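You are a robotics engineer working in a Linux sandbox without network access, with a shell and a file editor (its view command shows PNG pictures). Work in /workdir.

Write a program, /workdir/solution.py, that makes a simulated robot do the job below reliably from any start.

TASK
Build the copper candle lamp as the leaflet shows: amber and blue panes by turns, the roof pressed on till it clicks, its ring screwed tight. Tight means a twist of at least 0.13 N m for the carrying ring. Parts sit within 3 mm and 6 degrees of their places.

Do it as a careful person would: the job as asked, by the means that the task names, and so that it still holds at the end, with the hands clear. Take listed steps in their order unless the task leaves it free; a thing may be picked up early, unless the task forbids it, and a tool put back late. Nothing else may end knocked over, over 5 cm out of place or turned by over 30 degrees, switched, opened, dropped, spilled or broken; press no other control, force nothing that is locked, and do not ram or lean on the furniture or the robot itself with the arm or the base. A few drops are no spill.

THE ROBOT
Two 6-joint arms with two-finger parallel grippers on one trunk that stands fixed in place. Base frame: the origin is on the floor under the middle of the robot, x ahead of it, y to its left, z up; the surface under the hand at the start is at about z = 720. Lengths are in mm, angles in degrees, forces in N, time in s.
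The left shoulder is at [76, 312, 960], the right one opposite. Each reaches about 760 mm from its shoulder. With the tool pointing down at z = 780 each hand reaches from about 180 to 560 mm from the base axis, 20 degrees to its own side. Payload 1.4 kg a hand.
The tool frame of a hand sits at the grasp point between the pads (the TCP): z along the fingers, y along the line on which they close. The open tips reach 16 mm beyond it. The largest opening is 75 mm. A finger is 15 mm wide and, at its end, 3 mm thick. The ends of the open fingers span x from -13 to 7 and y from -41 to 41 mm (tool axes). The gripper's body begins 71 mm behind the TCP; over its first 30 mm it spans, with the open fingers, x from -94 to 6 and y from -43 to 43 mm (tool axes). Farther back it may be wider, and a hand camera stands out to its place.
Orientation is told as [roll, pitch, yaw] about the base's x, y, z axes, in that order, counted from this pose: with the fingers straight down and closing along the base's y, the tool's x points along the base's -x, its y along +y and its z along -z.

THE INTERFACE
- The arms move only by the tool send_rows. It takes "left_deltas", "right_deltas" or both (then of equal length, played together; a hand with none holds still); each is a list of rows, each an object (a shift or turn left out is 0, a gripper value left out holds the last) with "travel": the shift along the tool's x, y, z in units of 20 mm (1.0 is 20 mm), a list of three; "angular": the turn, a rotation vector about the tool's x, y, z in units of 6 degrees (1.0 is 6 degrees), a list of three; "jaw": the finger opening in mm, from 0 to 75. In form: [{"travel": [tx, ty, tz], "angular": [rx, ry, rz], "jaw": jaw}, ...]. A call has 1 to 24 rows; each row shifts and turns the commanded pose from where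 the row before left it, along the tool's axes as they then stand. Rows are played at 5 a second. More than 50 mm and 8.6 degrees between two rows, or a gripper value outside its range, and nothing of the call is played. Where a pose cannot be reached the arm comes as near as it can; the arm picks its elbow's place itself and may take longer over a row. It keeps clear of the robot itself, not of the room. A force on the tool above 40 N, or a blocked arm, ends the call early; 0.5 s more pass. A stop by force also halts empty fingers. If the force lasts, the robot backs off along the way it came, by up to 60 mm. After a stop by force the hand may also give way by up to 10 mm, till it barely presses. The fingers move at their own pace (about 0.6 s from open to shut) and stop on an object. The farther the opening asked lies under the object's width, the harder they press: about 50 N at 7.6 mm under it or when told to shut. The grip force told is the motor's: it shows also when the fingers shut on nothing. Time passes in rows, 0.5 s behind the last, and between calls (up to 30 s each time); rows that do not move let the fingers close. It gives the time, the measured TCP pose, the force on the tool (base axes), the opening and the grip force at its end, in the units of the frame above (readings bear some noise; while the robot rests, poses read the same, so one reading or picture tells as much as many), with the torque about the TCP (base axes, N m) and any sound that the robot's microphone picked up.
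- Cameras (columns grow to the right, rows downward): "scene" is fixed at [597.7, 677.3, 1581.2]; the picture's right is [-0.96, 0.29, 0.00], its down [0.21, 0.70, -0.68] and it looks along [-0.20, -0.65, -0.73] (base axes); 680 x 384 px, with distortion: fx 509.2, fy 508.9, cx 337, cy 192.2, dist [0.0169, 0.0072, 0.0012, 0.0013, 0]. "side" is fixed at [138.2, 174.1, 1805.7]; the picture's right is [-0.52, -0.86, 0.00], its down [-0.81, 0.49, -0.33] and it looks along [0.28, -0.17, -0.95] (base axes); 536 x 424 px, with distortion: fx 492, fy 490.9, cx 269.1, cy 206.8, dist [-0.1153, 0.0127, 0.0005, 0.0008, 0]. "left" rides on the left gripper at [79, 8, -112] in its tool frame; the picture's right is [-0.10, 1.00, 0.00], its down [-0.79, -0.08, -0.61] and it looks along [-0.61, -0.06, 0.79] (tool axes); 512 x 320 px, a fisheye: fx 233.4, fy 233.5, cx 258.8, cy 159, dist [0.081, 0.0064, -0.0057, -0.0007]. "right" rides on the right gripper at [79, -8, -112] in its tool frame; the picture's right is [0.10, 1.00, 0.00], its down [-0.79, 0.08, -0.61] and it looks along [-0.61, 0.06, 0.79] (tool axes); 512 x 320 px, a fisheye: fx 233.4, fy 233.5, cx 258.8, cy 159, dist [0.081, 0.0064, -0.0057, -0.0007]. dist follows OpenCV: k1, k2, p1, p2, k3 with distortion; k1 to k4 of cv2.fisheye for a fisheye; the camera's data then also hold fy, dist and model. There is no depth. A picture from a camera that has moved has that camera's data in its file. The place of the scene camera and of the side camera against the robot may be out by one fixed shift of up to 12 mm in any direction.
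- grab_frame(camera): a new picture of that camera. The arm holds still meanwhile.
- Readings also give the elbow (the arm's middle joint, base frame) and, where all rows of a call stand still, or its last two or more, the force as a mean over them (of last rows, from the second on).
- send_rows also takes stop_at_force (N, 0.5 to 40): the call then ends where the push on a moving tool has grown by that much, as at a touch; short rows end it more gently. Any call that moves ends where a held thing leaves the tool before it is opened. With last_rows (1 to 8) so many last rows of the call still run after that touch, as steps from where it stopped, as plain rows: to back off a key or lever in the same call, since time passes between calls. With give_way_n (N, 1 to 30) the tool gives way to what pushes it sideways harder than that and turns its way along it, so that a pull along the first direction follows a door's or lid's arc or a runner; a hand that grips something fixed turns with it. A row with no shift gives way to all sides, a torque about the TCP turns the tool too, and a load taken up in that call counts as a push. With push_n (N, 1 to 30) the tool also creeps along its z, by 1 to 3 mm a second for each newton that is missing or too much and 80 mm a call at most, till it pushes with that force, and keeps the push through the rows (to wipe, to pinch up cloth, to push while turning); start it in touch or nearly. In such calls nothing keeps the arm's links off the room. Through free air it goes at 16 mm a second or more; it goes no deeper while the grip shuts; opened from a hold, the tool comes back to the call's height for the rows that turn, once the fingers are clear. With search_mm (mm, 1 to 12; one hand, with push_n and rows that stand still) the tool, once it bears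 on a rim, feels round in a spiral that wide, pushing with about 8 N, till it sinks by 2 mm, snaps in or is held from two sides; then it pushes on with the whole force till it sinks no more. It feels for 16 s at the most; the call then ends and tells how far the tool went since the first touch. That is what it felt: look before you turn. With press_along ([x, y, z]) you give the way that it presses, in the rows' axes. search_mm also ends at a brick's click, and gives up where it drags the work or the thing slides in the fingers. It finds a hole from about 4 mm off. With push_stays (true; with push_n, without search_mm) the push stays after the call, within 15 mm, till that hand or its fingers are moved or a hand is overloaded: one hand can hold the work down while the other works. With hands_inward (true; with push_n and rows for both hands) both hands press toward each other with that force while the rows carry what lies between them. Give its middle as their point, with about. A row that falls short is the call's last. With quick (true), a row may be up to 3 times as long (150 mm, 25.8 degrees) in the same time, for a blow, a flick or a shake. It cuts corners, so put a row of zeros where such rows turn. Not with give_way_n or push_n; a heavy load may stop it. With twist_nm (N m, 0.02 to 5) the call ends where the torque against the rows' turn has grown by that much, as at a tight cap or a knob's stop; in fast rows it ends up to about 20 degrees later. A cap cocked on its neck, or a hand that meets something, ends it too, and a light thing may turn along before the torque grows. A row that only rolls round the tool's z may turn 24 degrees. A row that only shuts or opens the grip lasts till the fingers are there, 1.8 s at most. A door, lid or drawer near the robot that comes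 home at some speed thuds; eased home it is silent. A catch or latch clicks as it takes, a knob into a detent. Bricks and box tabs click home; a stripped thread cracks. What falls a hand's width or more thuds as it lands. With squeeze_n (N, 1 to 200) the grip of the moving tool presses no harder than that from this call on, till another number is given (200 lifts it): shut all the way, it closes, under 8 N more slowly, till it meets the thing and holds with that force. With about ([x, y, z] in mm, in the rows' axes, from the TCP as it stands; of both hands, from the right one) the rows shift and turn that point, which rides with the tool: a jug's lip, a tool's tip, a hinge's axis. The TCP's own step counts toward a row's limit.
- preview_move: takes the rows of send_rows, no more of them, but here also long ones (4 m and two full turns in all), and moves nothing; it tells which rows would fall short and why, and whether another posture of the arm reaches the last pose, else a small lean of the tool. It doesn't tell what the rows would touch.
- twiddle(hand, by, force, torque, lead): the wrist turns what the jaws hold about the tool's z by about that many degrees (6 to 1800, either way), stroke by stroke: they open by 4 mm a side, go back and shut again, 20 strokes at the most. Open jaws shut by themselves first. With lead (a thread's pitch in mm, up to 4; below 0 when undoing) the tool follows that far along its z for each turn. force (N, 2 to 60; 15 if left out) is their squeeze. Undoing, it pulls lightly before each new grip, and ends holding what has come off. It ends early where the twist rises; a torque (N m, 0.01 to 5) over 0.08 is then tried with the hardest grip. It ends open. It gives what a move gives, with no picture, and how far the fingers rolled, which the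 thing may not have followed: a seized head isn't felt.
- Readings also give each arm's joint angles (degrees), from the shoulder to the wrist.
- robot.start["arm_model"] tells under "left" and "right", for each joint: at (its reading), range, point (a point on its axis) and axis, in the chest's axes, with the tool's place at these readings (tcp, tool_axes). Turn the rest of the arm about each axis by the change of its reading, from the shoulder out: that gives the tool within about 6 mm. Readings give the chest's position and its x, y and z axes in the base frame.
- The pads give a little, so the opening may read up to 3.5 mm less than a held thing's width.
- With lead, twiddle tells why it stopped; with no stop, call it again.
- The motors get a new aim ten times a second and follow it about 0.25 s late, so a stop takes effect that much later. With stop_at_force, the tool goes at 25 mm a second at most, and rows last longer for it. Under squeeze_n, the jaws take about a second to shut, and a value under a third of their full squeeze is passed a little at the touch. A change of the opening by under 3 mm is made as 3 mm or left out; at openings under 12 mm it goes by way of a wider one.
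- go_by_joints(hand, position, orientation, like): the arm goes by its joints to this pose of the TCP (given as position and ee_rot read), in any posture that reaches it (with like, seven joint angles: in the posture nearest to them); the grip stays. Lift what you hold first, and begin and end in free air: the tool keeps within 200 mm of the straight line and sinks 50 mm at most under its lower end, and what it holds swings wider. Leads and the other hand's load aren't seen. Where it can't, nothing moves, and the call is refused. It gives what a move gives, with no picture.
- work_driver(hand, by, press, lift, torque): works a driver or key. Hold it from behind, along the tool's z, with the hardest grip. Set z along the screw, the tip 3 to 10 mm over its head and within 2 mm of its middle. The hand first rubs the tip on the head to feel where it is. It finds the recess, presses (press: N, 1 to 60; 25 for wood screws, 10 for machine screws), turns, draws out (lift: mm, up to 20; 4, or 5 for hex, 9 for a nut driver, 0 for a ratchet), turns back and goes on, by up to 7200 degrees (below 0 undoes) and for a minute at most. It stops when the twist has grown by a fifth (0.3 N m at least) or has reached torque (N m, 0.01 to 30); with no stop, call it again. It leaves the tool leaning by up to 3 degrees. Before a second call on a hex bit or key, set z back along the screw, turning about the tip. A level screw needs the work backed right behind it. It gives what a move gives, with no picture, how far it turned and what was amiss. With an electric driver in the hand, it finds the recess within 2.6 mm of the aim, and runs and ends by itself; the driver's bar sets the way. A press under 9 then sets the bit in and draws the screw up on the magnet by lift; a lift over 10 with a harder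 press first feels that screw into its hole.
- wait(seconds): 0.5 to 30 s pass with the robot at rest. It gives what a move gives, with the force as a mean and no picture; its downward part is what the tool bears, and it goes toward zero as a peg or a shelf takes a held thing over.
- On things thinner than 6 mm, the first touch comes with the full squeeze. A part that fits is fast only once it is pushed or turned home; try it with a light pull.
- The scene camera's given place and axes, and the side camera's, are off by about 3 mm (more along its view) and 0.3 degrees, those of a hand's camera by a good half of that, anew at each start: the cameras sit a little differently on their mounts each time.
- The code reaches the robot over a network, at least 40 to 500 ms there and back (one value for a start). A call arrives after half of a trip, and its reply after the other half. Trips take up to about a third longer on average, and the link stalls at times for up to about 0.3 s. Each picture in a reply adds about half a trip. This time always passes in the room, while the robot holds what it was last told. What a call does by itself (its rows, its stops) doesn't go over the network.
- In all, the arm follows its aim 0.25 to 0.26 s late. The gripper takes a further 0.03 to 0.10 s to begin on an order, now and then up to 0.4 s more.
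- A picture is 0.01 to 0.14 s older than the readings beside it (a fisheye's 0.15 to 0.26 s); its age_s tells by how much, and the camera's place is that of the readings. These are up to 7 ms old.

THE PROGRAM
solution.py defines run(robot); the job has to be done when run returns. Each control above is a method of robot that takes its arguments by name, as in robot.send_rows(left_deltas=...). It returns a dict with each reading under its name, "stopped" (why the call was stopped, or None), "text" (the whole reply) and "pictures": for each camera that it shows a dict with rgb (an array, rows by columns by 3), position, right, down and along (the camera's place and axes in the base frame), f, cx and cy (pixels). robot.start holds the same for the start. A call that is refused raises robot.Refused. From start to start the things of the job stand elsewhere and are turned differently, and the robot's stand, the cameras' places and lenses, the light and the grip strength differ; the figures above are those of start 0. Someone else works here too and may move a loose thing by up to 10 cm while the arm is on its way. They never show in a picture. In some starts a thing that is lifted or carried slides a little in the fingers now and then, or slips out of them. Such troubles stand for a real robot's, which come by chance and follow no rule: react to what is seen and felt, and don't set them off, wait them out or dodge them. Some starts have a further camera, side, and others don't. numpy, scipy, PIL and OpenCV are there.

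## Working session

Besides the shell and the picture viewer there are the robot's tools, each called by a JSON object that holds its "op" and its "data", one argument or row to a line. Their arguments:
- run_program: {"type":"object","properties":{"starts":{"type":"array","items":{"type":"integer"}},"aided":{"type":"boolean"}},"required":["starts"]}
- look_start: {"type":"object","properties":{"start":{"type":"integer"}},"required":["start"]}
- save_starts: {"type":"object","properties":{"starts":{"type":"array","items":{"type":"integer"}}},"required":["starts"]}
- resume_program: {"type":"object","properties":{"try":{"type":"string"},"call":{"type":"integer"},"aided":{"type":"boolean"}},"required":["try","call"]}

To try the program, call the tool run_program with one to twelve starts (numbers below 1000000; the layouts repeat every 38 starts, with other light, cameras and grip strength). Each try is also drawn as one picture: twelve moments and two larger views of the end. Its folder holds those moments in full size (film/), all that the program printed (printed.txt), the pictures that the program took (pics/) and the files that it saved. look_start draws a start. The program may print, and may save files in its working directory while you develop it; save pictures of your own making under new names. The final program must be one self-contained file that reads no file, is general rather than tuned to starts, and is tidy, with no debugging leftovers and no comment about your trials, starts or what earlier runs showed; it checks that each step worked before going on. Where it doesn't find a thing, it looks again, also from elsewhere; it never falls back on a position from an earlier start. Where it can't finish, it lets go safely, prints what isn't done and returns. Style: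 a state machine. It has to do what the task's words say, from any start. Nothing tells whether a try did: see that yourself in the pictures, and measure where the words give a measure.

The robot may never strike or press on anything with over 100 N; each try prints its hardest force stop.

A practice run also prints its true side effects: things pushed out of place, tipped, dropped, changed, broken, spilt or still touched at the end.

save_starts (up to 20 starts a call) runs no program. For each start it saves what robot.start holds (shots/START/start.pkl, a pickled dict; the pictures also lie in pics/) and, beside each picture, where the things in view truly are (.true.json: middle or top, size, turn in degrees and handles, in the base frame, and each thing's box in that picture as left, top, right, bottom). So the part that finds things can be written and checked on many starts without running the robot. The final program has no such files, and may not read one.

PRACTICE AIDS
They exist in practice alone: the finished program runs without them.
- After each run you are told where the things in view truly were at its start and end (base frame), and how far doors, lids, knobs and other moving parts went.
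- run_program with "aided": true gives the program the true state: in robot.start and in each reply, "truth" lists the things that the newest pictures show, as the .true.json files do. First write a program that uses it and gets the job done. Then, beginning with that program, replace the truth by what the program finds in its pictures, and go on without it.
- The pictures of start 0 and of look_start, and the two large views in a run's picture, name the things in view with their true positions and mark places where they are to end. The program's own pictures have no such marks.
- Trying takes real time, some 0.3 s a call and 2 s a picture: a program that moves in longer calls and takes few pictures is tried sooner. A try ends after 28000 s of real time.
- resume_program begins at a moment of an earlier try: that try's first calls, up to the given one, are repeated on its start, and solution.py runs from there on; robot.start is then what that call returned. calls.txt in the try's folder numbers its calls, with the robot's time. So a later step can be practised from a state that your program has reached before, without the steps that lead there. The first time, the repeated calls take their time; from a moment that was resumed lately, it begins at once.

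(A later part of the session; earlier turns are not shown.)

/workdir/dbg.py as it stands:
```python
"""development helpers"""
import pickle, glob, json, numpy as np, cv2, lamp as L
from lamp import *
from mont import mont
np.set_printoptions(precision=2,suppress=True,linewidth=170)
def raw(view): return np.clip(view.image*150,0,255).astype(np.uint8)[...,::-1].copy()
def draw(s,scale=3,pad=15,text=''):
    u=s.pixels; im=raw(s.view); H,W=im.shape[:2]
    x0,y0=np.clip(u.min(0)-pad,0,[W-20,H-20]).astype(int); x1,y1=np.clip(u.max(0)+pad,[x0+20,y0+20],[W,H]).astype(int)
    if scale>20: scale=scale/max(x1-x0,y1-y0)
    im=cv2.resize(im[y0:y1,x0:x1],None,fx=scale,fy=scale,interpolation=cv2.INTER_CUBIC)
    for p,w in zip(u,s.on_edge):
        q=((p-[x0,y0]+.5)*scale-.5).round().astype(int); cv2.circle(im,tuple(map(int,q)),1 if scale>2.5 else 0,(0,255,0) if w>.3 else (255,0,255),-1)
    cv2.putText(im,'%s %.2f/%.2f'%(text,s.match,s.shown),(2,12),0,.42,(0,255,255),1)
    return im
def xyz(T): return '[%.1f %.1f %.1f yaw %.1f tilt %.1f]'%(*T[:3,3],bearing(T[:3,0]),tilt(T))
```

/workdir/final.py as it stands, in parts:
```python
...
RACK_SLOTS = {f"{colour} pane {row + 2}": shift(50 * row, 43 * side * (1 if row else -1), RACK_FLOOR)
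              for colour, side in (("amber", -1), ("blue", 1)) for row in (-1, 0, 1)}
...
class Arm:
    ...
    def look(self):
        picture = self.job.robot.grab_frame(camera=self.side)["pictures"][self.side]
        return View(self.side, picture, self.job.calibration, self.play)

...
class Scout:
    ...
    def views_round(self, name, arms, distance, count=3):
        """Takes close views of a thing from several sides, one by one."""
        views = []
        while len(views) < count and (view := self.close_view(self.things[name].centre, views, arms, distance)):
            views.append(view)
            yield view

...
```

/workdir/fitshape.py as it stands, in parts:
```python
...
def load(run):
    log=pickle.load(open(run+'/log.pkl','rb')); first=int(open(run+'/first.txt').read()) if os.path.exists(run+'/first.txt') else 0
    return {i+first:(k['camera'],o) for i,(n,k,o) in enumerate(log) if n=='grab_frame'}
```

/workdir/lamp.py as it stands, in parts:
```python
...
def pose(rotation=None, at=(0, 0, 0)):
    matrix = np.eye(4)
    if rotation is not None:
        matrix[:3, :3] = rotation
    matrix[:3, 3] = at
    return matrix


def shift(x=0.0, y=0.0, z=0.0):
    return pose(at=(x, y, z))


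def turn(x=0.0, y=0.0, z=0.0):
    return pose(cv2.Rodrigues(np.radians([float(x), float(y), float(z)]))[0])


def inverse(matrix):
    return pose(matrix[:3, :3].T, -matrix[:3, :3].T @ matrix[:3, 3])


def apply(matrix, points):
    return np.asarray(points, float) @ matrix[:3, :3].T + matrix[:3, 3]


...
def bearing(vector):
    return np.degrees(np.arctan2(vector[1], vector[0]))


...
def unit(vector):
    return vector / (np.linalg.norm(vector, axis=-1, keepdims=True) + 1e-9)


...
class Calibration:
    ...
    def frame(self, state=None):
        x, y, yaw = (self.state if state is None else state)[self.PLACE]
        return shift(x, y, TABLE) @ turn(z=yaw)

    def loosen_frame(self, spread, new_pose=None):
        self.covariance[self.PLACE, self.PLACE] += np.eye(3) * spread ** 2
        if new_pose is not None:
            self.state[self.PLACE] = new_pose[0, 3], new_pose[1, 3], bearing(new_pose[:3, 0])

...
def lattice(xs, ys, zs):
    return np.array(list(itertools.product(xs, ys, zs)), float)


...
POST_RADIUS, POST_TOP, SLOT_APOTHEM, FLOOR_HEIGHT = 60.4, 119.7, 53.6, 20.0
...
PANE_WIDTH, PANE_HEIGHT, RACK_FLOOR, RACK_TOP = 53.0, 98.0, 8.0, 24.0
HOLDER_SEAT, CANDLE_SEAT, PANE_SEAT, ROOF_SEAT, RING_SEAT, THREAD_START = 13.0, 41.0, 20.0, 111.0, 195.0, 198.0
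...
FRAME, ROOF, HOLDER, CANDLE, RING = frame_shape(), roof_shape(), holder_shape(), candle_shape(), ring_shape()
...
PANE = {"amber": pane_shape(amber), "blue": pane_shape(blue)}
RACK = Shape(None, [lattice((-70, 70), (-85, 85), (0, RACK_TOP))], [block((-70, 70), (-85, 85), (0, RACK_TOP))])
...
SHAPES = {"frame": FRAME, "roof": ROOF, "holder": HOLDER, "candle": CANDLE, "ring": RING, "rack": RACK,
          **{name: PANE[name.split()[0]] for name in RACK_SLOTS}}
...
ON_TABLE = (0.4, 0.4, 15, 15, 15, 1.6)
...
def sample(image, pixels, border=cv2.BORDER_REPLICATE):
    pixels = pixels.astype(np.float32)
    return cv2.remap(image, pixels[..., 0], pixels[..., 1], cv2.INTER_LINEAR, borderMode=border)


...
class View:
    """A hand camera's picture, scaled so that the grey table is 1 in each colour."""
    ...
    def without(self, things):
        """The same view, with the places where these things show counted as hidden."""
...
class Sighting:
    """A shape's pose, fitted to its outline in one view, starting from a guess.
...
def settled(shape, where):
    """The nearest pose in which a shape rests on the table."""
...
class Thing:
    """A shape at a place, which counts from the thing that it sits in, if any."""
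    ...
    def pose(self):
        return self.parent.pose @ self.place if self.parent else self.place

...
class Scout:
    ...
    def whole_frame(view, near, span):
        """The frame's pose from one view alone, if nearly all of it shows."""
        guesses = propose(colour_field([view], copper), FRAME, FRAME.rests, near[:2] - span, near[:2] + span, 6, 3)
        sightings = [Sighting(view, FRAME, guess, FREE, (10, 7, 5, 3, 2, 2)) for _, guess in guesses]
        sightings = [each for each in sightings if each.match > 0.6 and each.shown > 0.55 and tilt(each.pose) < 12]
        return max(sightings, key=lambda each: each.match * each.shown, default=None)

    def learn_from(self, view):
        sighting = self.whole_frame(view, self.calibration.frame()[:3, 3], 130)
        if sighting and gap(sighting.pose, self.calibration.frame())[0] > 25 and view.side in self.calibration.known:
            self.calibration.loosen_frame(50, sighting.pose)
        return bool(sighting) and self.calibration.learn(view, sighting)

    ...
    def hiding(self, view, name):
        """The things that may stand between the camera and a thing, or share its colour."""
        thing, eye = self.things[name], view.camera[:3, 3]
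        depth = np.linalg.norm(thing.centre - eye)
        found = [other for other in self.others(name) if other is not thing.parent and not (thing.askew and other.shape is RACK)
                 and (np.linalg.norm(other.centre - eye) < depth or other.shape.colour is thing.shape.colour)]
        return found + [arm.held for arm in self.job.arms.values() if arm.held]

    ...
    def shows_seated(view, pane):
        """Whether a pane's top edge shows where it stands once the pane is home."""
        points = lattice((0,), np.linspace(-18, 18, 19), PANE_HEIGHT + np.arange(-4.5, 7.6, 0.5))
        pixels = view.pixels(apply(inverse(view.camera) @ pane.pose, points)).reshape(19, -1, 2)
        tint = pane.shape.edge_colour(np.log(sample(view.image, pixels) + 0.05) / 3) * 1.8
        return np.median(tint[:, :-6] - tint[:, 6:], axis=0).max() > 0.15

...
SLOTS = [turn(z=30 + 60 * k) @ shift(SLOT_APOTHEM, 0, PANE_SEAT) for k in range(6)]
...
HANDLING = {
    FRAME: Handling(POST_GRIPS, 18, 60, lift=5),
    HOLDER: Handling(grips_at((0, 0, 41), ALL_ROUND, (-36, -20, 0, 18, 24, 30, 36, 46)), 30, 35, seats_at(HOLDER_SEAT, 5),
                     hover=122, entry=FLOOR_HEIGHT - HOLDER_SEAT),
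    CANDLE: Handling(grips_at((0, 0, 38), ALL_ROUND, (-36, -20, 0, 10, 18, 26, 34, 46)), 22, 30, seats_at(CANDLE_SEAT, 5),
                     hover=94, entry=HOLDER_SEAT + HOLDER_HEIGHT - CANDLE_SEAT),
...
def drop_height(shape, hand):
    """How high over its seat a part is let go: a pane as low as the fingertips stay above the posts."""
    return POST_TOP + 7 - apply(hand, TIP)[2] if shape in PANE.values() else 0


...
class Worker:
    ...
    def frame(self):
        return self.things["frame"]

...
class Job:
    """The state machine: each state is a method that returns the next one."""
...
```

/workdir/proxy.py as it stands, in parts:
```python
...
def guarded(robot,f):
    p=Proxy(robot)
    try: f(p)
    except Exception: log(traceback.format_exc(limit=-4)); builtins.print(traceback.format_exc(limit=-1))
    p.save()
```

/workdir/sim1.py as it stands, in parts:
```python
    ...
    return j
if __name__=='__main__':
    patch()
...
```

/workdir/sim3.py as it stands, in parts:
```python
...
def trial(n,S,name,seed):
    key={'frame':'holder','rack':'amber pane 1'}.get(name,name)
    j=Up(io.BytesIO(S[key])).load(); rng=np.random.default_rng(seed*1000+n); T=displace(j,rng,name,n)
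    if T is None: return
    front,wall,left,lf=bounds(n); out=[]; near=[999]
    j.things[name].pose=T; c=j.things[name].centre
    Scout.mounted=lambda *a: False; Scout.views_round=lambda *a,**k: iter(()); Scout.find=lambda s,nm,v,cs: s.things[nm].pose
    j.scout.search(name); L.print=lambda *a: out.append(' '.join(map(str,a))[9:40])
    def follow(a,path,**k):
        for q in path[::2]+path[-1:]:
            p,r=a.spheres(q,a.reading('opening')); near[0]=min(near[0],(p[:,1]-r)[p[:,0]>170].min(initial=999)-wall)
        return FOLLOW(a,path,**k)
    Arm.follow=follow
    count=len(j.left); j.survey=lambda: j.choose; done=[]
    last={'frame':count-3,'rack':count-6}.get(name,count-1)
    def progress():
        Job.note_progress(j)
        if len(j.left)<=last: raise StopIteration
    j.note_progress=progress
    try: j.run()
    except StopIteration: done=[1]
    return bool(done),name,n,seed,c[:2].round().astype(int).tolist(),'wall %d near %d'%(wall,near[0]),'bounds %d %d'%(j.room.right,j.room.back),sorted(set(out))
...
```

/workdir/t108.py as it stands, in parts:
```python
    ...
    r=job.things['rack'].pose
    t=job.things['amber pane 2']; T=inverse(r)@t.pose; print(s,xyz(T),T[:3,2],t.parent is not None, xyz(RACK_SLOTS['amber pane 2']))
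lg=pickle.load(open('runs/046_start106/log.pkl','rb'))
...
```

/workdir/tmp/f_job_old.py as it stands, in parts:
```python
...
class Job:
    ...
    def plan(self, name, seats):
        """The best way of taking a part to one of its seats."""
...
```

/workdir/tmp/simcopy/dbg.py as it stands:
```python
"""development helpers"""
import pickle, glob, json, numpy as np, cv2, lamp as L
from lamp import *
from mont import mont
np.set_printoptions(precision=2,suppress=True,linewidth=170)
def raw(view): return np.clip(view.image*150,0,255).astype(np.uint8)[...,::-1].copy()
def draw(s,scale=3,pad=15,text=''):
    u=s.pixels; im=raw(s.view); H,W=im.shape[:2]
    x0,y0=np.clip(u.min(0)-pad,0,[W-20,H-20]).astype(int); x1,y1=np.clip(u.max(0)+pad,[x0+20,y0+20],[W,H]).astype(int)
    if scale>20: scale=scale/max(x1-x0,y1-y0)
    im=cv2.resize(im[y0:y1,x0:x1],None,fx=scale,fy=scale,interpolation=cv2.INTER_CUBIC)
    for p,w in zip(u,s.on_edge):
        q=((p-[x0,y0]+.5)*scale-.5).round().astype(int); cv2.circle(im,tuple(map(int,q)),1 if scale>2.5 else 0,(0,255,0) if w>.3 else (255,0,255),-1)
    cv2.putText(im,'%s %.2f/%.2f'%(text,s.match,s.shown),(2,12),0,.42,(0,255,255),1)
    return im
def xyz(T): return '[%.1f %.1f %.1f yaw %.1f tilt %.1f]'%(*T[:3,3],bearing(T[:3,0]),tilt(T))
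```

```bash
cd /workdir && cat > t120.py <<'E'
import sys, json, glob, pickle, os
import numpy as np
from PIL import Image, ImageDraw
from lamp import *
run='runs/067_start175'
start=pickle.load(open('shots/175/start.pkl','rb'))
class R: pass
r=R(); r.start=start; r.Refused=Exception
job=Job(r); sc=job.scout; cal=job.calibration
def view(k):
    f=glob.glob(f'{run}/pics/{k:03d}_*.json')[0]
    d=json.load(open(f)); d['rgb']=np.array(Image.open(f[:-5]+'.png').convert('RGB'))
    return View('left' if 'left' in f else 'right', d, cal)
ids=sorted({int(os.path.basename(f)[:3]) for f in glob.glob(f'{run}/pics/*.json')})[1:]
print(ids[:24])
vs=[view(k) for k in ids[:19]]
first=[sc.whole_frame(v,np.array([450.,0]),250) for v in vs]
best=max(filter(None,first),key=lambda e:e.match*e.shown)
cal.loosen_frame(50,best.pose)
print([int(sc.learn_from(v)) for v in sorted(vs,key=lambda v:v is not best.view)], cal.frame()[:3,3].round(1))
fr=Thing(FRAME, shift(343,10,720)@turn(z=151)); job.things['frame']=fr
job.things['rack']=Thing(RACK, shift(428,177,720)@turn(z=-14))
P={'amber pane 1':(289,9),'blue pane 1':(316,56),'amber pane 2':(371,-36),'amber pane 3':(369,57),'blue pane 3':(317,-37),'blue pane 2':(397,11)}
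for n,p in P.items():
    job.things[n]=Thing(SHAPES[n], min(SLOTS,key=lambda s:np.linalg.norm((fr.pose@s)[:2,3]-p)), fr)
job.things['holder']=Thing(HOLDER,shift(z=HOLDER_SEAT),fr); job.things['candle']=Thing(CANDLE,shift(z=CANDLE_SEAT),fr)
pane=job.things['blue pane 2']
def fit(v,guess):
    return Sighting(v.without(sc.hiding(v,'frame')),FRAME,settled(FRAME,guess),ON_TABLE,(9,6,4,3,2,2))
def prof(v,pane):
    points = lattice((0,), np.linspace(-18, 18, 19), PANE_HEIGHT + np.arange(-10.5, 13.6, 0.5))
    pixels = v.pixels(apply(inverse(v.camera) @ pane.pose, points)).reshape(19, -1, 2)
    tint = pane.shape.edge_colour(np.log(sample(v.image, pixels) + 0.05) / 3) * 1.8
    m=np.median(tint[:, :-6] - tint[:, 6:], axis=0); return 'peak %.2f at %+.1f'%(m.max(), -9+0.5*m.argmax())
if __name__=='__main__':
    tiles=[]
    for k in (303,305,307,309,315,321,327,334,336,342,344,348,350,352):
        v=view(k); before=fr.pose
        a=prof(v,pane); ok=sc.shows_seated(v,pane)
        s=fit(v,fr.pose)
        good=s.match>0.45 and s.support>14
        if good: fr.pose=s.pose
        print(k,'before:',a,ok,'| fit match %.2f support %.0f shown %.2f'%(s.match,s.support,s.shown),s.pose[:3,3].round(1),round(bearing(s.pose[:3,0]),1),'| after:',prof(v,pane),sc.shows_seated(v,pane))
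E
python t120.py
```

```text
[3, 6, 8, 11, 13, 17, 19, 22, 24, 27, 29, 32, 36, 39, 41, 46, 48, 51, 53, 56, 62, 64, 66, 70]
[1, 0, 1, 1, 1, 1, 1, 1, 1, 1, 1, 0, 0, 0, 0, 1, 1, 1, 1] [ 451.8 -104.4  720. ]
303 before: peak 0.01 at -6.5 False | fit match 0.35 support 43 shown 0.43 [333.2   7.8 719.9] 162.1 | after: peak 0.01 at -6.5 False
305 before: peak 0.02 at +7.5 False | fit match 0.31 support 41 shown 0.45 [333.6   8.3 719.7] 162.0 | after: peak 0.02 at +7.5 False
307 before: peak 0.01 at -1.0 False | fit match 0.32 support 49 shown 0.49 [336.5   9.2 717.7] 162.3 | after: peak 0.01 at -1.0 False
309 before: peak 0.01 at -3.5 False | fit match 0.27 support 44 shown 0.51 [337.3  10.6 718.1] 162.0 | after: peak 0.01 at -3.5 False
315 before: peak 0.22 at -0.5 True | fit match 0.33 support 81 shown 0.58 [335.1  15.3 721.1] 160.9 | after: peak 0.22 at -0.5 True
321 before: peak 0.07 at -2.5 False | fit match 0.22 support 56 shown 0.64 [343.   11.  720.3] 155.0 | after: peak 0.07 at -2.5 False
327 before: peak 0.05 at -7.5 False | fit match 0.37 support 86 shown 0.60 [343.8  10.4 718.5] 156.7 | after: peak 0.05 at -7.5 False
334 before: peak 0.05 at -2.5 False | fit match 0.76 support 150 shown 0.64 [338.7  11.1 719.1] 166.6 | after: peak 0.17 at +12.0 False
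336 before: peak 0.21 at -0.5 True | fit match 0.42 support 71 shown 0.66 [337.8  11.6 719.9] 165.9 | after: peak 0.21 at -0.5 True
342 before: peak 0.44 at +2.5 True | fit match 0.54 support 121 shown 0.66 [338.    9.8 721.6] 165.9 | after: peak 0.44 at +1.5 True
344 before: peak 0.35 at +1.5 True | fit match 0.79 support 160 shown 0.69 [338.2   9.  722.5] 165.9 | after: peak 0.34 at +0.5 True
348 before: peak 0.24 at +4.5 True | fit match 0.62 support 119 shown 0.73 [339.7   9.2 721. ] 166.3 | after: peak 0.13 at +12.0 False
350 before: peak 0.24 at +3.5 True | fit match 0.65 support 160 shown 0.83 [340.1  11.2 721.2] 166.3 | after: peak 0.24 at +1.5 True
352 before: peak 0.23 at +0.5 True | fit match 0.64 support 148 shown 0.78 [340.1  11.3 721. ] 166.3 | after: peak 0.23 at +1.5 True
```

```bash
cd /workdir && sed -i 's/shift(343,10,720)@turn(z=151)/shift(340,10,720)@turn(z=166)/; s/min(SLOTS,key=lambda s:np.linalg.norm((fr.pose@s)/min(SLOTS,key=lambda s:np.linalg.norm((fr.pose@turn(z=-15)@s)/; s/ids\[:19\]/ids[:20]/' t120.py && python t120.py
```

```text
[3, 6, 8, 11, 13, 17, 19, 22, 24, 27, 29, 32, 36, 39, 41, 46, 48, 51, 53, 56, 62, 64, 66, 70]
[1, 0, 1, 1, 1, 1, 1, 1, 1, 1, 1, 0, 0, 0, 0, 1, 1, 1, 1, 1] [ 452.  -104.6  720. ]
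303 before: peak 0.01 at -3.0 False | fit match 0.71 support 89 shown 0.43 [332.7  10.  720.5] 165.1 | after: peak 0.01 at +7.5 False
305 before: peak 0.00 at -7.5 False | fit match 0.61 support 80 shown 0.44 [332.8  10.7 720.6] 165.1 | after: peak 0.01 at -8.5 False
307 before: peak 0.01 at +11.0 False | fit match 0.56 support 89 shown 0.50 [332.9  10.4 721.2] 165.1 | after: peak 0.01 at +11.0 False
309 before: peak 0.02 at +12.0 False | fit match 0.53 support 88 shown 0.50 [332.4  10.8 720.9] 164.9 | after: peak 0.02 at +12.0 False
315 before: peak 0.43 at +7.5 True | fit match 0.32 support 84 shown 0.61 [332.6  12.  719.1] 162.7 | after: peak 0.43 at +7.5 True
321 before: peak 0.03 at +1.0 False | fit match 0.34 support 84 shown 0.62 [338.3  11.2 720.9] 164.3 | after: peak 0.03 at +1.0 False
327 before: peak 0.02 at +9.5 False | fit match 0.62 support 147 shown 0.62 [339.4   9.9 719.6] 166.5 | after: peak 0.24 at +12.0 False
334 before: peak 0.18 at +12.0 False | fit match 0.73 support 154 shown 0.68 [339.1  11.1 719.2] 166.5 | after: peak 0.17 at +12.0 False
336 before: peak 0.22 at -0.5 True | fit match 0.41 support 70 shown 0.65 [338.1  11.5 719.9] 165.8 | after: peak 0.22 at -0.5 True
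342 before: peak 0.44 at +2.5 True | fit match 0.55 support 121 shown 0.65 [338.3   9.7 721.5] 165.9 | after: peak 0.44 at +1.5 True
344 before: peak 0.34 at +1.5 True | fit match 0.78 support 160 shown 0.69 [338.4   8.8 722.4] 165.9 | after: peak 0.34 at +0.5 True
348 before: peak 0.23 at +4.5 True | fit match 0.63 support 121 shown 0.74 [339.9   9.  720.9] 166.2 | after: peak 0.13 at +12.0 False
350 before: peak 0.24 at +3.5 True | fit match 0.67 support 165 shown 0.83 [340.3  11.  721.1] 166.2 | after: peak 0.24 at +1.5 True
352 before: peak 0.24 at +1.0 True | fit match 0.63 support 148 shown 0.78 [340.4  11.1 720.9] 166.2 | after: peak 0.23 at +1.0 True
```

```bash
cd /workdir && cat dev_full.py | head -70; cat dev_slide.py | head -40
```

```text
import sys; sys.path.insert(0,'/workdir')
from proxy import *
def run(robot): guarded(robot,lambda p: Job(p).run())
import sys; sys.path.insert(0,'/workdir')
from proxy import *
import dev_resume
def glided(r,a,*b,**k):
    if a.reading('grasp_force')>30 and not a.held:
        a.look(); log('   carry',a.pose[:3,3].round(1),(a.pose-a.aim)[:3,3].round(1),a.reading('force'),true('frame'),true('roof'))
after(Arm,'glide',glided)
Job.pick=lambda j: j.withdraw
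def run(robot): guarded(robot,dev_resume.main)
```

```bash
cd /workdir && cat proxy.py; cat > dev_seat.py <<'E'
import sys; sys.path.insert(0,'/workdir')
from proxy import *
import pickle
ROWS=[]
def record(job,view,kind,name):
    sc=job.scout; fr=job.things['frame']; keep=fr.place
    s=Sighting(view.without(sc.hiding(view,'frame')),FRAME,settled(FRAME,fr.pose),ON_TABLE,(9,6,4,3,2,2))
    filled={round((bearing(t.place[:3,3])-30)/60)%6:n for n,t in job.things.items() if n in RACK_SLOTS and t.parent is fr}
    ROWS.append(dict(kind=kind,name=name,camera=view.camera,image=view.image.astype(np.float16),unhidden=view.unhidden.astype(np.float16),
                     lens=(view.focal,view.middle,view.distortion),record=keep,fit=s.pose,match=s.match,support=s.support,filled=filled,side=view.side))
orig=Job.next_part
def next_part(job):
    name=job.plan.name
    if name in RACK_SLOTS:
        arm=job.plan.arm
        record(job,arm.look(),'first',name)
        for view in job.scout.views_round(name,job.arms.values(),200,6): record(job,view,'round',name)
        pickle.dump(ROWS,open('seat.pkl','wb'))
        if not set(job.left)-{name,'roof','ring'}: return job.withdraw
    return orig(job)
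Job.next_part=next_part
def run(robot): guarded(robot,lambda p: Job(p).run())
E
cp dev_seat.py solution.py
```

```text
from dbg import *
import traceback, builtins, os, functools, time
LOG=None; P=None; TILES=[]
def log(*a):
    global LOG
    if LOG is None: LOG=open('log.txt','w')
    builtins.print('[%d]'%(P.n if P else 0),*a,file=LOG,flush=True)
L.print=log
class Proxy:
    """counts calls, keeps replies"""
    def __init__(s,robot,first=0):
        global P; P=s
        s.r=robot; s.start=robot.start; s.Refused=robot.Refused; s.n=first; s.log=[('start',{},robot.start)]; s.truth={}
        s.note(robot.start)
    def note(s,o):
        new={}
        for t in o.get('truth') or []: new.setdefault(t['name'],[]).append(t)
        s.truth.update(new)
    def __getattr__(s,name):
        if name.startswith('__'): raise AttributeError(name)
        f=getattr(s.r,name)
        def call(**k):
            o=f(**k); s.n+=1; s.log.append((name,k,o)); s.note(o)
            if o.get('stopped'): log('  STOP',o['stopped'][:170])
            snd=[l for l in o['text'].split('\n') if 'sound' in l.lower() or 'microphone' in l.lower() or 'heard' in l.lower()]
            if snd: log('  SOUND',snd)
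            return o
        return call
    def save(s): pickle.dump(s.log,open('log.pkl','wb')); pickle.dump(TILES,open('tiles.pkl','wb'))
class Pk(pickle.Pickler):
    def persistent_id(s,o):
        if isinstance(o,Shape):
            for k,v in {**SHAPES,'roofed':ROOFED_FRAME}.items():
                if v is o: return k
        if isinstance(o,Proxy): return 'robot'
class Up(pickle.Unpickler):
    def persistent_load(s,k): return P if k=='robot' else {**SHAPES,'roofed':ROOFED_FRAME}[k]
def snapshot(job,tag,extra=None):
    rep=job.reply; job.reply={k:v for k,v in rep.items() if k!='pictures'}
    try: Pk(open('snap_%s.pkl'%tag,'wb')).dump((job,P.n,extra))
    except Exception as e: log('no snapshot',e)
    job.reply=rep
def restore(path):
    job,n,extra=Up(open(path,'rb')).load()
    if P: P.n=n; open('first.txt','w').write(str(n))
    return job,extra
NAMES={'frame':'copper frame','roof':'copper roof','holder':'candle holder','candle':'short candle','ring':'carrying ring'}
def true(name):
    t=P.truth.get(NAMES.get(name,name))
    return '%s y%s t%s'%(t[0]['centre'],t[0]['yaw'],t[0]['tilt']) if t else ''
def after(cls,name,f):
    if not hasattr(cls,name): return
    g=getattr(cls,name)
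    @functools.wraps(g)
    def w(*a,**k):
        r=g(*a,**k); f(r,*a,**k); return r
    setattr(cls,name,w)
LAST=[None]
after(Sighting,'__init__',lambda r,s,*a,**k: LAST.__setitem__(0,s))
def keep(s,text):
    if s is not None and hasattr(s,'pixels'): TILES.append((P.n,text,cv2.imencode('.png',draw(s,330,text='%d %s'%(P.n,text)))[1]))
def sighted(name):
    g=getattr(Scout,name)
    def w(sc,view,what,*a,**k):
        nm=what if isinstance(what,str) else 'held '+what.held_name
        s=None
        try: s=g(sc,view,what,*a,**k); return s
        finally:
            s=s or LAST[0]; keep(s,nm)
            log('  see',nm,'%.2f/%.2f'%(s.match,s.shown),xyz(s.pose) if isinstance(what,str) else ('grip',apply(inverse(what.pose)@s.pose,s.shape.centre).round(1),'tilt %.1f'%tilt(s.pose)),true(what) if isinstance(what,str) else '')
    setattr(Scout,name,w)
sighted('sight'); sighted('sight_held')
after(Scout,'candidates',lambda r,s,v,name,*a: log('cand',name,len(v),[(round(float(x),2),round(float(b.match),2),*map(int,b.pose[:2,3]),int(tilt(b.pose))) for x,b in r[:3]]))
after(Arm,'jaws',lambda r,a,o,*b,**k: log('  jaws',a.side,round(o),'->',r,'N',a.reading('grasp_force')))
def truerel(name):
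    f=P.truth.get('copper frame'); t=P.truth.get(NAMES.get(name,name.rsplit(' ',1)[0]))
    if not f or not t: return ''
    f=f[0]; t=min(t,key=lambda t:np.linalg.norm(np.subtract(t['centre'],f['centre'])[:2])-t['centre'][2]*('pane' in name))
    return '%s z%s t%s ft%s'%(np.subtract(t['centre'],f['centre'])[:2],t['foot_top_z'][0]-720,t['tilt'],f['tilt'])
def rel(job,arm):
    T=inverse(job.things['frame'].pose)@arm.held.pose; return T
def plantext(p):
    if p.arm is None: return 'none'
    return '%s %s %.2f meet=%s spot=%s'%(p.name,p.arm.side,p.rating,p.meeting is not None,xyz(p.spot) if p.spot is not None else None)
def before(cls,name,f):
    g=getattr(cls,name)
    @functools.wraps(g)
    def w(*a,**k):
        f(*a,**k); return g(*a,**k)
    setattr(cls,name,w)
SNAPS=[True]
def entering(name):
    def f(j):
        log('STATE',name,j.left[:1],plantext(j.plan),'t=%.0f'%j.reply.get('clock',0))
        if SNAPS[0] and P and name in ('choose','put_in','press_roof','screw','recover'): snapshot(j,'%s%d'%(name,P.n),name)
    return f
for nm in 'survey choose slide_frame move_part pick hand_over put_in press_roof screw recover withdraw report'.split(): before(Job,nm,entering(nm))
after(Worker,'turn_ring',lambda r,w,arm,h,angle: log('  stroke',arm.side,angle,'tight',r,'ring',xyz(w.things['ring'].place),'frame',xyz(w.frame.pose),'true',true('ring'),true('frame')))
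after(Arm,'twist',lambda r,a,*b,**k: log('  twist',b[1:],'gone %.1f'%r,a.reading('force'),a.reading('ft_torque')))
after(Arm,'press',lambda r,a,*b,**k: log('  press',b,k,a.reading('force'),a.job.reply.get('heard'),[l for l in a.job.reply['text'].split('\n') if 'felt' in l or 'sank' in l or 'first touch' in l][:1]))
after(Worker,'watch',lambda r,j,arm,*a,**k: log('  rel',xyz(rel(j,arm)),'F',arm.reading('force'),'lag',(arm.pose-arm.aim)[:3,3].round(1),'true',truerel(arm.held_name)))
def guarded(robot,f):
    p=Proxy(robot)
    try: f(p)
    except Exception: log(traceback.format_exc(limit=-4)); builtins.print(traceback.format_exc(limit=-1))
    p.save()
```

{"op": "run_program", "data": {
  "starts": [175,157,178,172,180,171]
}}

```text
start 175: the program ran to its end; ended at 592 s after 361 calls; force stops 0; side effects: none; picture: runs/069_start175/film.png
truly, at the start (base frame, mm): copper frame middle [468.0, -20.0, 780.0], turned -178.0 degrees; candle holder middle [546.0, -158.0, 743.0], turned -4.0 degrees; short candle middle [347.0, -50.0, 750.0], turned 102.0 degrees; amber pane middle [390.0, 231.0, 777.0], turned -104.0 degrees; blue pane middle [369.0, 148.0, 777.0], turned -104.0 degrees; amber pane middle [417.0, 135.0, 777.0], turned -104.0 degrees; blue pane middle [438.0, 219.0, 777.0], turned -104.0 degrees; amber pane middle [487.0, 207.0, 777.0], turned -104.0 degrees; blue pane middle [466.0, 123.0, 777.0], turned -104.0 degrees; copper roof middle [512.0, -279.0, 765.0], turned -94.0 degrees; carrying ring middle [332.0, -152.0, 728.0], turned -100.0 degrees; pane rack middle [428.0, 177.0, 732.0], turned -104.0 degrees; button peg middle [390.0, 440.0, 748.0], turned 180.0 degrees; button peg middle [440.0, 440.0, 748.0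], turned 180.0 degrees; cedar rail middle [495.0, 440.0, 801.0], turned -90.0 degrees; rail rack middle [475.0, 440.0, 733.0], turned -90.0 degrees
truly, at the end (base frame, mm): copper frame middle [332.0, 13.0, 780.0], turned 164.0 degrees; candle holder middle [332.0, 12.0, 756.0], turned -1.0 degrees; short candle middle [332.0, 12.0, 791.0], turned 109.0 degrees; amber pane middle [347.0, 64.0, 789.0], turned 164.0 degrees; blue pane middle [295.0, 52.0, 789.0], turned -136.0 degrees; amber pane middle [369.0, -26.0, 789.0], turned -136.0 degrees; blue pane middle [384.0, 26.0, 789.0], turned -76.0 degrees; amber pane middle [280.0, -1.0, 789.0], turned -76.0 degrees; blue pane middle [317.0, -40.0, 789.0], turned 164.0 degrees; copper roof middle [512.0, -279.0, 765.0], turned -94.0 degrees; carrying ring middle [332.0, -152.0, 728.0], turned -100.0 degrees; button peg middle [390.0, 440.0, 748.0], turned 180.0 degrees; cedar rail middle [495.0, 440.0, 801.0], turned -90.0 degrees; button peg middle [440.0, 440.0, 748.0], turned 180.0 degrees; rail rack middle [475.0, 440.0, 733.0], turned -90.0 degrees; cedar rail middle [555.0, 440.0, 801.0], turned -90.0 degrees

start 157: the program ran to its end; ended at 624 s after 419 calls; force stops 0; side effects: none; picture: runs/069_start157/film.png
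truly, at the start (base frame, mm): copper frame middle [484.0, -56.0, 780.0], turned -86.0 degrees; candle holder middle [333.0, -8.0, 743.0], turned -89.0 degrees; short candle middle [318.0, 129.0, 750.0], turned -118.0 degrees; amber pane middle [394.0, 196.0, 777.0], turned -77.0 degrees; blue pane middle [414.0, 112.0, 777.0], turned -77.0 degrees; amber pane middle [462.0, 123.0, 777.0], turned -77.0 degrees; blue pane middle [443.0, 207.0, 777.0], turned -77.0 degrees; amber pane middle [491.0, 219.0, 777.0], turned -77.0 degrees; blue pane middle [511.0, 135.0, 777.0], turned -77.0 degrees; copper roof middle [522.0, -271.0, 765.0], turned -89.0 degrees; carrying ring middle [367.0, -236.0, 728.0], turned -38.0 degrees; button peg middle [390.0, 440.0, 748.0], turned 180.0 degrees; button peg middle [440.0, 440.0, 748.0], turned 180.0 degrees; cedar rail middle [495.0, 440.0, 801.0], turned -90.0 degrees; rail rack middle [475.0, 440.0, 733.0], turned -90.0 degrees; drilled stile middle [340.0, 700.0, 738.0], turned -90.0 degrees
truly, at the end (base frame, mm): copper frame middle [331.0, -3.0, 780.0], turned -77.0 degrees; candle holder middle [330.0, -2.0, 756.0], turned -132.0 degrees; short candle middle [330.0, -2.0, 791.0], turned -157.0 degrees; amber pane middle [347.0, 49.0, 789.0], turned -17.0 degrees; blue pane middle [294.0, 37.0, 789.0], turned -137.0 degrees; amber pane middle [367.0, -42.0, 789.0], turned -137.0 degrees; blue pane middle [383.0, 9.0, 789.0], turned -77.0 degrees; amber pane middle [278.0, -14.0, 789.0], turned -77.0 degrees; blue pane middle [314.0, -54.0, 789.0], turned 163.0 degrees; copper roof middle [522.0, -271.0, 765.0], turned -89.0 degrees; carrying ring middle [367.0, -236.0, 728.0], turned -38.0 degrees; button peg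 middle [390.0, 440.0, 748.0], turned 180.0 degrees; cedar rail middle [495.0, 440.0, 801.0], turned -90.0 degrees; button peg middle [440.0, 440.0, 748.0], turned 180.0 degrees; rail rack middle [475.0, 440.0, 733.0], turned -90.0 degrees; cedar rail middle [555.0, 440.0, 801.0], turned -90.0 degrees

start 178: the program ran to its end; ended at 630 s after 411 calls; force stops 0; side effects: none; picture: runs/069_start178/film.png
truly, at the start (base frame, mm): copper frame middle [506.0, 14.0, 780.0], turned -84.0 degrees; candle holder middle [321.0, -2.0, 743.0], turned -9.0 degrees; short candle middle [320.0, 118.0, 750.0], turned -141.0 degrees; amber pane middle [462.0, 277.0, 777.0], turned -109.0 degrees; blue pane middle [433.0, 196.0, 777.0], turned -109.0 degrees; amber pane middle [481.0, 179.0, 777.0], turned -109.0 degrees; blue pane middle [509.0, 260.0, 777.0], turned -109.0 degrees; amber pane middle [556.0, 244.0, 777.0], turned -109.0 degrees; blue pane middle [528.0, 163.0, 777.0], turned -109.0 degrees; copper roof middle [477.0, -313.0, 765.0], turned 157.0 degrees; carrying ring middle [484.0, -126.0, 728.0], turned 177.0 degrees; button peg middle [390.0, 490.0, 748.0], turned 180.0 degrees; button peg middle [440.0, 490.0, 748.0], turned 180.0 degrees; cedar rail middle [495.0, 490.0, 801.0], turned -90.0 degrees; rail rack middle [475.0, 490.0, 733.0], turned -90.0 degrees; drilled stile middle [340.0, 750.0, 738.0], turned -90.0 degrees
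truly, at the end (base frame, mm): copper frame middle [365.0, 66.0, 780.0], turned -64.0 degrees; candle holder middle [364.0, 66.0, 756.0], turned 84.0 degrees; short candle middle [364.0, 66.0, 791.0], turned -126.0 degrees; amber pane middle [361.0, 12.0, 789.0], turned 176.0 degrees; blue pane middle [316.0, 42.0, 789.0], turned -64.0 degrees; amber pane middle [413.0, 90.0, 789.0], turned -64.0 degrees; blue pane middle [410.0, 36.0, 789.0], turned -124.0 degrees; amber pane middle [320.0, 96.0, 789.0], turned -124.0 degrees; blue pane middle [369.0, 120.0, 789.0], turned 176.0 degrees; copper roof middle [477.0, -313.0, 765.0], turned 157.0 degrees; carrying ring middle [484.0, -126.0, 728.0], turned 177.0 degrees; button peg middle [390.0, 490.0, 748.0], turned 180.0 degrees; button peg middle [440.0, 490.0, 748.0], turned 180.0 degrees; cedar rail middle [495.0, 490.0, 801.0], turned -90.0 degrees; rail rack middle [475.0, 490.0, 733.0], turned -90.0 degrees; cedar rail middle [555.0, 490.0, 801.0], turned -90.0 degrees

start 172: the program ran to its end; ended at 702 s after 400 calls; force stops 0; side effects: none; picture: runs/069_start172/film.png
truly, at the start (base frame, mm): copper frame middle [516.0, 0.0, 780.0], turned -86.0 degrees; candle holder middle [354.0, -42.0, 743.0], turned -175.0 degrees; short candle middle [407.0, -22.0, 750.0], turned 139.0 degrees; amber pane middle [407.0, 283.0, 777.0], turned -80.0 degrees; blue pane middle [422.0, 198.0, 777.0], turned -80.0 degrees; amber pane middle [471.0, 207.0, 777.0], turned -80.0 degrees; blue pane middle [456.0, 292.0, 777.0], turned -80.0 degrees; amber pane middle [505.0, 301.0, 777.0], turned -80.0 degrees; blue pane middle [520.0, 216.0, 777.0], turned -80.0 degrees; copper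 roof middle [616.0, -252.0, 765.0], turned -52.0 degrees; carrying ring middle [427.0, -261.0, 728.0], turned -138.0 degrees; pane rack middle [463.0, 250.0, 732.0], turned -80.0 degrees; button peg middle [440.0, 490.0, 748.0], turned 180.0 degrees; cedar rail middle [545.0, 490.0, 801.0], turned -90.0 degrees; button peg middle [490.0, 490.0, 748.0], turned 180.0 degrees; rail rack middle [525.0, 490.0, 733.0], turned -90.0 degrees
truly, at the end (base frame, mm): copper frame middle [387.0, 58.0, 780.0], turned -67.0 degrees; candle holder middle [387.0, 58.0, 756.0], turned -90.0 degrees; short candle middle [388.0, 58.0, 791.0], turned 131.0 degrees; amber pane middle [380.0, 4.0, 789.0], turned 173.0 degrees; blue pane middle [394.0, 111.0, 789.0], turned 173.0 degrees; amber pane middle [344.0, 90.0, 789.0], turned -127.0 degrees; blue pane middle [337.0, 37.0, 789.0], turned -67.0 degrees; amber pane middle [437.0, 79.0, 789.0], turned -67.0 degrees; blue pane middle [430.0, 25.0, 789.0], turned -127.0 degrees; copper roof middle [616.0, -252.0, 765.0], turned -52.0 degrees; carrying ring middle [427.0, -261.0, 728.0], turned -138.0 degrees; button peg middle [440.0, 490.0, 748.0], turned 180.0 degrees; button peg middle [490.0, 490.0, 748.0], turned 180.0 degrees; cedar rail middle [545.0, 490.0, 801.0], turned -90.0 degrees; pane rack middle [463.0, 250.0, 732.0], turned -80.0 degrees; rail rack middle [525.0, 490.0, 733.0], turned -90.0 degrees

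start 180: the program ran to its end; ended at 537 s after 379 calls; force stops 0; side effects: none; picture: runs/069_start180/film.png
truly, at the start (base frame, mm): copper frame middle [431.0, -26.0, 780.0], turned -134.0 degrees; candle holder middle [359.0, -195.0, 743.0], turned -33.0 degrees; short candle middle [505.0, 132.0, 750.0], turned 18.0 degrees; amber pane middle [412.0, 357.0, 777.0], turned -118.0 degrees; blue pane middle [371.0, 282.0, 777.0], turned -118.0 degrees; amber pane middle [415.0, 258.0, 777.0], turned -118.0 degrees; blue pane middle [456.0, 334.0, 777.0], turned -118.0 degrees; amber pane middle [500.0, 310.0, 777.0], turned -118.0 degrees; blue pane middle [459.0, 234.0, 777.0], turned -118.0 degrees; copper roof middle [668.0, -203.0, 765.0], turned 97.0 degrees; carrying ring middle [444.0, -214.0, 728.0], turned 43.0 degrees; pane rack middle [436.0, 296.0, 732.0], turned -118.0 degrees; candle lamp leaflet middle [662.0, 154.0, 853.0], turned -93.0 degrees; button peg middle [440.0, 540.0, 748.0], turned 180.0 degrees; cedar rail middle [545.0, 540.0, 801.0], turned -90.0 degrees; button peg middle [490.0, 540.0, 748.0], turned 180.0 degrees
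truly, at the end (base frame, mm): copper frame middle [431.0, -26.0, 780.0], turned -134.0 degrees; candle holder middle [431.0, -26.0, 756.0], turned 2.0 degrees; short candle middle [431.0, -26.0, 791.0], turned 2.0 degrees; amber pane middle [470.0, -64.0, 789.0], turned -134.0 degrees; blue pane middle [483.0, -12.0, 789.0], turned -75.0 degrees; amber pane middle [445.0, 26.0, 789.0], turned 166.0 degrees; blue pane middle [392.0, 12.0, 789.0], turned -134.0 degrees; amber pane middle [379.0, -40.0, 789.0], turned -75.0 degrees; blue pane middle [417.0, -78.0, 789.0], turned 166.0 degrees; copper roof middle [668.0, -203.0, 765.0], turned 97.0 degrees; carrying ring middle [444.0, -214.0, 728.0], turned 43.0 degrees; pane rack middle [436.0, 296.0, 732.0], turned -118.0 degrees; button peg middle [440.0, 540.0, 748.0], turned 180.0 degrees; button peg middle [490.0, 540.0, 748.0], turned 180.0 degrees; cedar rail middle [545.0, 540.0, 801.0], turned -90.0 degrees; rail rack middle [525.0, 540.0, 733.0], turned -90.0 degrees

start 171: the program ran to its end; ended at 588 s after 449 calls; force stops 0; side effects: none; picture: runs/069_start171/film.png
truly, at the start (base frame, mm): copper frame middle [567.0, -8.0, 780.0], turned 129.0 degrees; candle holder middle [425.0, -82.0, 743.0], turned -75.0 degrees; short candle middle [407.0, 198.0, 750.0], turned 17.0 degrees; amber pane middle [487.0, 281.0, 777.0], turned -57.0 degrees; blue pane middle [534.0, 208.0, 777.0], turned -57.0 degrees; amber pane middle [576.0, 236.0, 777.0], turned -57.0 degrees; blue pane middle [529.0, 308.0, 777.0], turned -57.0 degrees; amber pane middle [571.0, 335.0, 777.0], turned -57.0 degrees; blue pane middle [618.0, 263.0, 777.0], turned -57.0 degrees; copper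 roof middle [596.0, -257.0, 765.0], turned 96.0 degrees; carrying ring middle [420.0, -302.0, 728.0], turned -77.0 degrees; button peg middle [490.0, 540.0, 748.0], turned 180.0 degrees; button peg middle [540.0, 540.0, 748.0], turned 180.0 degrees; cedar rail middle [595.0, 540.0, 801.0], turned -90.0 degrees; rail rack middle [575.0, 540.0, 733.0], turned -90.0 degrees
truly, at the end (base frame, mm): copper frame middle [426.0, 60.0, 780.0], turned 175.0 degrees; candle holder middle [426.0, 59.0, 756.0], turned -67.0 degrees; short candle middle [426.0, 59.0, 791.0], turned 37.0 degrees; amber pane middle [475.0, 83.0, 789.0], turned -65.0 degrees; blue pane middle [377.0, 37.0, 789.0], turned -65.0 degrees; amber pane middle [381.0, 91.0, 789.0], turned -125.0 degrees; blue pane middle [430.0, 114.0, 789.0], turned 175.0 degrees; amber pane middle [421.0, 6.0, 789.0], turned 175.0 degrees; blue pane middle [470.0, 29.0, 789.0], turned -125.0 degrees; copper roof middle [596.0, -257.0, 765.0], turned 96.0 degrees; carrying ring middle [420.0, -302.0, 728.0], turned -77.0 degrees; button peg middle [490.0, 540.0, 748.0], turned 180.0 degrees; pane rack middle [552.0, 272.0, 732.0], turned -57.0 degrees; button peg middle [540.0, 540.0, 748.0], turned 180.0 degrees; cedar rail middle [595.0, 540.0, 801.0], turned -90.0 degrees; rail rack middle [575.0, 540.0, 733.0], turned -90.0 degrees
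```

```bash
cd /workdir && cp final.py solution.py; grep -h "Setback\|Traceback" runs/069_*/log.txt; cat > t121.py <<'E'
import glob,pickle,numpy as np
from lamp import *
class V(View):
    camera=None
    def __init__(s,r):
        s.camera=r['camera']; s.image=r['image'].astype(np.float32); s.unhidden=r['unhidden'].astype(np.float32); s.focal,s.middle,s.distortion=r['lens']
def rows():
    for f in sorted(glob.glob('runs/069_*/seat.pkl')):
        for r in pickle.load(open(f,'rb')): r['run']=f.split('/')[1]; yield r
def prof(v,shape,where):
    points = lattice((0,), np.linspace(-18, 18, 19), PANE_HEIGHT + np.arange(-16.5, 19.6, 0.5))
    pixels = v.pixels(apply(inverse(v.camera) @ where, points)).reshape(19, -1, 2)
    tint = shape.edge_colour(np.log(sample(v.image, pixels) + 0.05) / 3) * 1.8
    return np.median(tint[:, :-6] - tint[:, 6:], axis=0), v.shown(pixels[:,33]).mean()
Z=np.arange(-15,18.1,0.5)
if __name__=='__main__':
    D=[]
    for r in rows():
        v=V(r); par=next((k+('blue' in n))%2 for k,n in r['filled'].items())
        for k in range(6):
            col='blue' if (k+1)%2==par else 'amber'
            for which in ('record','fit'):
                where=r[which]@SLOTS[k]
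                m,shown=prof(v,PANE[col],where)
                face=unit(v.camera[:3,3]-apply(where,(0,0,PANE_HEIGHT)))@where[:3,0]
                D.append(dict(run=r['run'],kind=r['kind'],which=which,own=r['filled'].get(k)==r['name'],filled=k in r['filled'],col=col,face=face,shown=shown,match=r['match'],n=len(r['filled']),m=m,k=k,name=r['name']))
    pickle.dump(D,open('tmp/seatD.pkl','wb'))
    W=(Z>=-3)&(Z<=6)
    print('first views, own pane:')
    for which in ('record','fit'):
        print(which,[(round(float(d['m'].max()),2),float(Z[d['m'].argmax()]),round(float(d['match']),2)) for d in D if d['kind']=='first' and d['own'] and d['which']==which])
    for n in range(1,7):
        x=np.array([d['match'] for d in D if d['kind']=='round' and d['own'] and d['which']=='fit' and d['n']==n]); print('panes',n,'frame match <0.45: %d/%d, <=0.2: %d'%((x<0.45).sum(),len(x),(x<=0.2).sum()))
    for col in ('amber','blue'):
      for lo,hi in ((-1,-.5),(-.5,-.3),(-.3,-.15),(-.15,.15),(.15,.3),(.3,.5),(.5,1)):
        out=[]
        for filled in (True,False):
            x=np.array([d['m'][W].max()>0.15 for d in D if d['kind']=='round' and d['which']=='fit' and d['match']>0.45 and d['col']==col and d['filled']==filled and lo<=d['face']<hi and d['shown']>0.7])
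            out.append('%s %d/%d'%('filled' if filled else 'empty',x.sum(),len(x)))
        print(col,lo,hi,*out)
E
python t121.py
```

```text
[183] Setback: the amber pane 3 does not show as it was held
[59] Setback: the frame is not where it was
[47] Setback: the holder is not where it was
first views, own pane:
record [(0.36, 2.0, 0.78), (0.34, 2.5, 0.73), (0.67, 1.0, 0.68), (0.81, 4.5, 0.93), (0.44, 1.0, 0.45), (0.36, 3.0, 0.47), (0.68, 5.0, 0.91), (0.37, 0.5, 0.74), (0.34, 2.5, 0.84), (1.18, 5.5, 0.92), (0.73, 3.5, 0.83), (0.5, 2.5, 0.48), (0.56, 5.5, 0.95), (0.35, 0.5, 0.73), (0.3, 2.0, 0.82), (0.4, 3.0, 0.49), (0.76, 3.5, 0.79), (0.68, 4.5, 0.69), (0.35, 2.5, 0.73), (0.54, 1.5, 0.83), (0.65, 0.5, 0.7), (0.72, 6.5, 0.95), (0.36, 3.0, 0.42), (0.43, 2.0, 0.43), (0.48, 2.0, 0.87), (0.29, 2.5, 0.77), (0.39, 2.0, 0.74), (0.44, 3.0, 0.45), (0.88, 5.5, 0.8), (0.76, 4.0, 0.67), (0.44, 1.5, 0.78), (0.61, 2.0, 0.68), (0.46, 3.0, 0.74), (0.77, 4.5, 0.94), (0.44, 0.5, 0.47), (0.36, 1.5, 0.57)]
fit [(0.36, 1.5, 0.78), (0.34, 2.0, 0.73), (0.66, 0.5, 0.68), (0.82, 3.5, 0.93), (0.44, 1.5, 0.45), (0.36, 1.5, 0.47), (0.57, 5.0, 0.91), (0.38, 1.5, 0.74), (0.34, 1.5, 0.84), (1.22, 5.0, 0.92), (0.74, 3.0, 0.83), (0.51, 1.0, 0.48), (0.6, 5.0, 0.95), (0.35, 1.0, 0.73), (0.3, 1.5, 0.82), (0.4, 1.5, 0.49), (0.74, 4.0, 0.79), (0.68, 4.0, 0.69), (0.36, 1.5, 0.73), (0.54, 3.0, 0.83), (0.62, 1.5, 0.7), (0.72, 5.5, 0.95), (0.36, 2.0, 0.42), (0.43, 1.5, 0.43), (0.47, 2.0, 0.87), (0.29, 1.0, 0.77), (0.39, 1.5, 0.74), (0.44, 1.5, 0.45), (0.82, 4.5, 0.8), (0.74, 3.5, 0.67), (0.44, 1.0, 0.78), (0.61, 2.5, 0.68), (0.46, 3.0, 0.74), (0.76, 3.0, 0.94), (0.45, 1.0, 0.47), (0.36, 1.0, 0.57)]
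panes 1 frame match <0.45: 0/36, <=0.2: 0
panes 2 frame match <0.45: 0/36, <=0.2: 0
panes 3 frame match <0.45: 0/36, <=0.2: 0
panes 4 frame match <0.45: 0/36, <=0.2: 0
panes 5 frame match <0.45: 0/36, <=0.2: 0
panes 6 frame match <0.45: 0/36, <=0.2: 0
amber -1 -0.5 filled 155/155 empty 0/18
amber -0.5 -0.3 filled 58/58 empty 0/0
amber -0.3 -0.15 filled 21/26 empty 0/5
amber -0.15 0.15 filled 44/98 empty 0/41
amber 0.15 0.3 filled 54/54 empty 0/3
amber 0.3 0.5 filled 55/55 empty 0/2
amber 0.5 1 filled 29/29 empty 0/5
blue -1 -0.5 filled 24/24 empty 0/136
blue -0.5 -0.3 filled 3/3 empty 0/52
blue -0.3 -0.15 filled 22/23 empty 0/11
blue -0.15 0.15 filled 16/116 empty 0/40
blue 0.15 0.3 filled 13/15 empty 0/29
blue 0.3 0.5 filled 6/6 empty 0/53
blue 0.5 1 filled 5/5 empty 0/27
```

```bash
cd /workdir && cat > t122.py <<'E'
from t121 import *
import collections
D=pickle.load(open('tmp/seatD.pkl','rb'))
for top in (6,9,11):
    W=(Z>=-3)&(Z<=top)
    e=[d['m'][W].max() for d in D if not d['filled'] and d['which']=='fit' and d['match']>0.45]
    print('window to',top,'empty: false',sum(x>0.15 for x in e),'of',len(e),'max %.2f'%max(e))
    g=collections.defaultdict(list)
    for d in D:
        if d['kind']=='round' and d['own'] and d['which']=='fit': g[d['run'],d['name']].append(bool(d['m'][W].max()>0.15))
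    print('  first positive view:',collections.Counter(v.index(True)+1 if any(v) else None for v in g.values()))
res=collections.defaultdict(list)
for r in rows():
    k=next(k for k,n in r['filled'].items() if n==r['name']); v=V(r)
    for high in (15,20,25,30):
        m,_=prof(v,SHAPES[r['name']],(r['record'] if r['kind']=='first' else r['fit'])@SLOTS[k]@shift(z=-high))
        for top in (6,9): res[r['kind'],high,top].append(m[(Z>=-3)&(Z<=top)].max()>0.15)
for k,v in sorted(res.items()): print(k,'would pass',sum(v),'of',len(v))
E
python t122.py; python - <<'E'
import sys; sys.path.insert(0,'/workdir')
from lamp import *
print(PANE_HEIGHT,PANE_SEAT,POST_TOP,[round(drop_height(PANE['blue'],SLOTS[0]@g),1) for g in HANDLING[PANE['blue']].grips])
E
```

```text
window to 6 empty: false 1 of 626 max 0.22
  first positive view: Counter({1: 25, 2: 8, None: 3})
window to 9 empty: false 1 of 626 max 0.22
  first positive view: Counter({1: 32, 2: 3, 3: 1})
window to 11 empty: false 1 of 626 max 0.22
  first positive view: Counter({1: 33, 2: 3})
('first', 15, 6) would pass 4 of 36
('first', 15, 9) would pass 4 of 36
('first', 20, 6) would pass 3 of 36
('first', 20, 9) would pass 3 of 36
('first', 25, 6) would pass 1 of 36
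('first', 25, 9) would pass 3 of 36
('first', 30, 6) would pass 0 of 36
('first', 30, 9) would pass 0 of 36
('round', 15, 6) would pass 0 of 216
('round', 15, 9) would pass 0 of 216
('round', 20, 6) would pass 0 of 216
('round', 20, 9) would pass 0 of 216
('round', 25, 6) would pass 0 of 216
('round', 25, 9) would pass 0 of 216
('round', 30, 6) would pass 1 of 216
('round', 30, 9) would pass 1 of 216
98.0 20.0 119.7 [np.float64(25.7), np.float64(25.9), np.float64(25.9), np.float64(25.7), np.float64(25.4), np.float64(25.7), np.float64(25.9), np.float64(25.9), np.float64(25.7), np.float64(25.4)]
```

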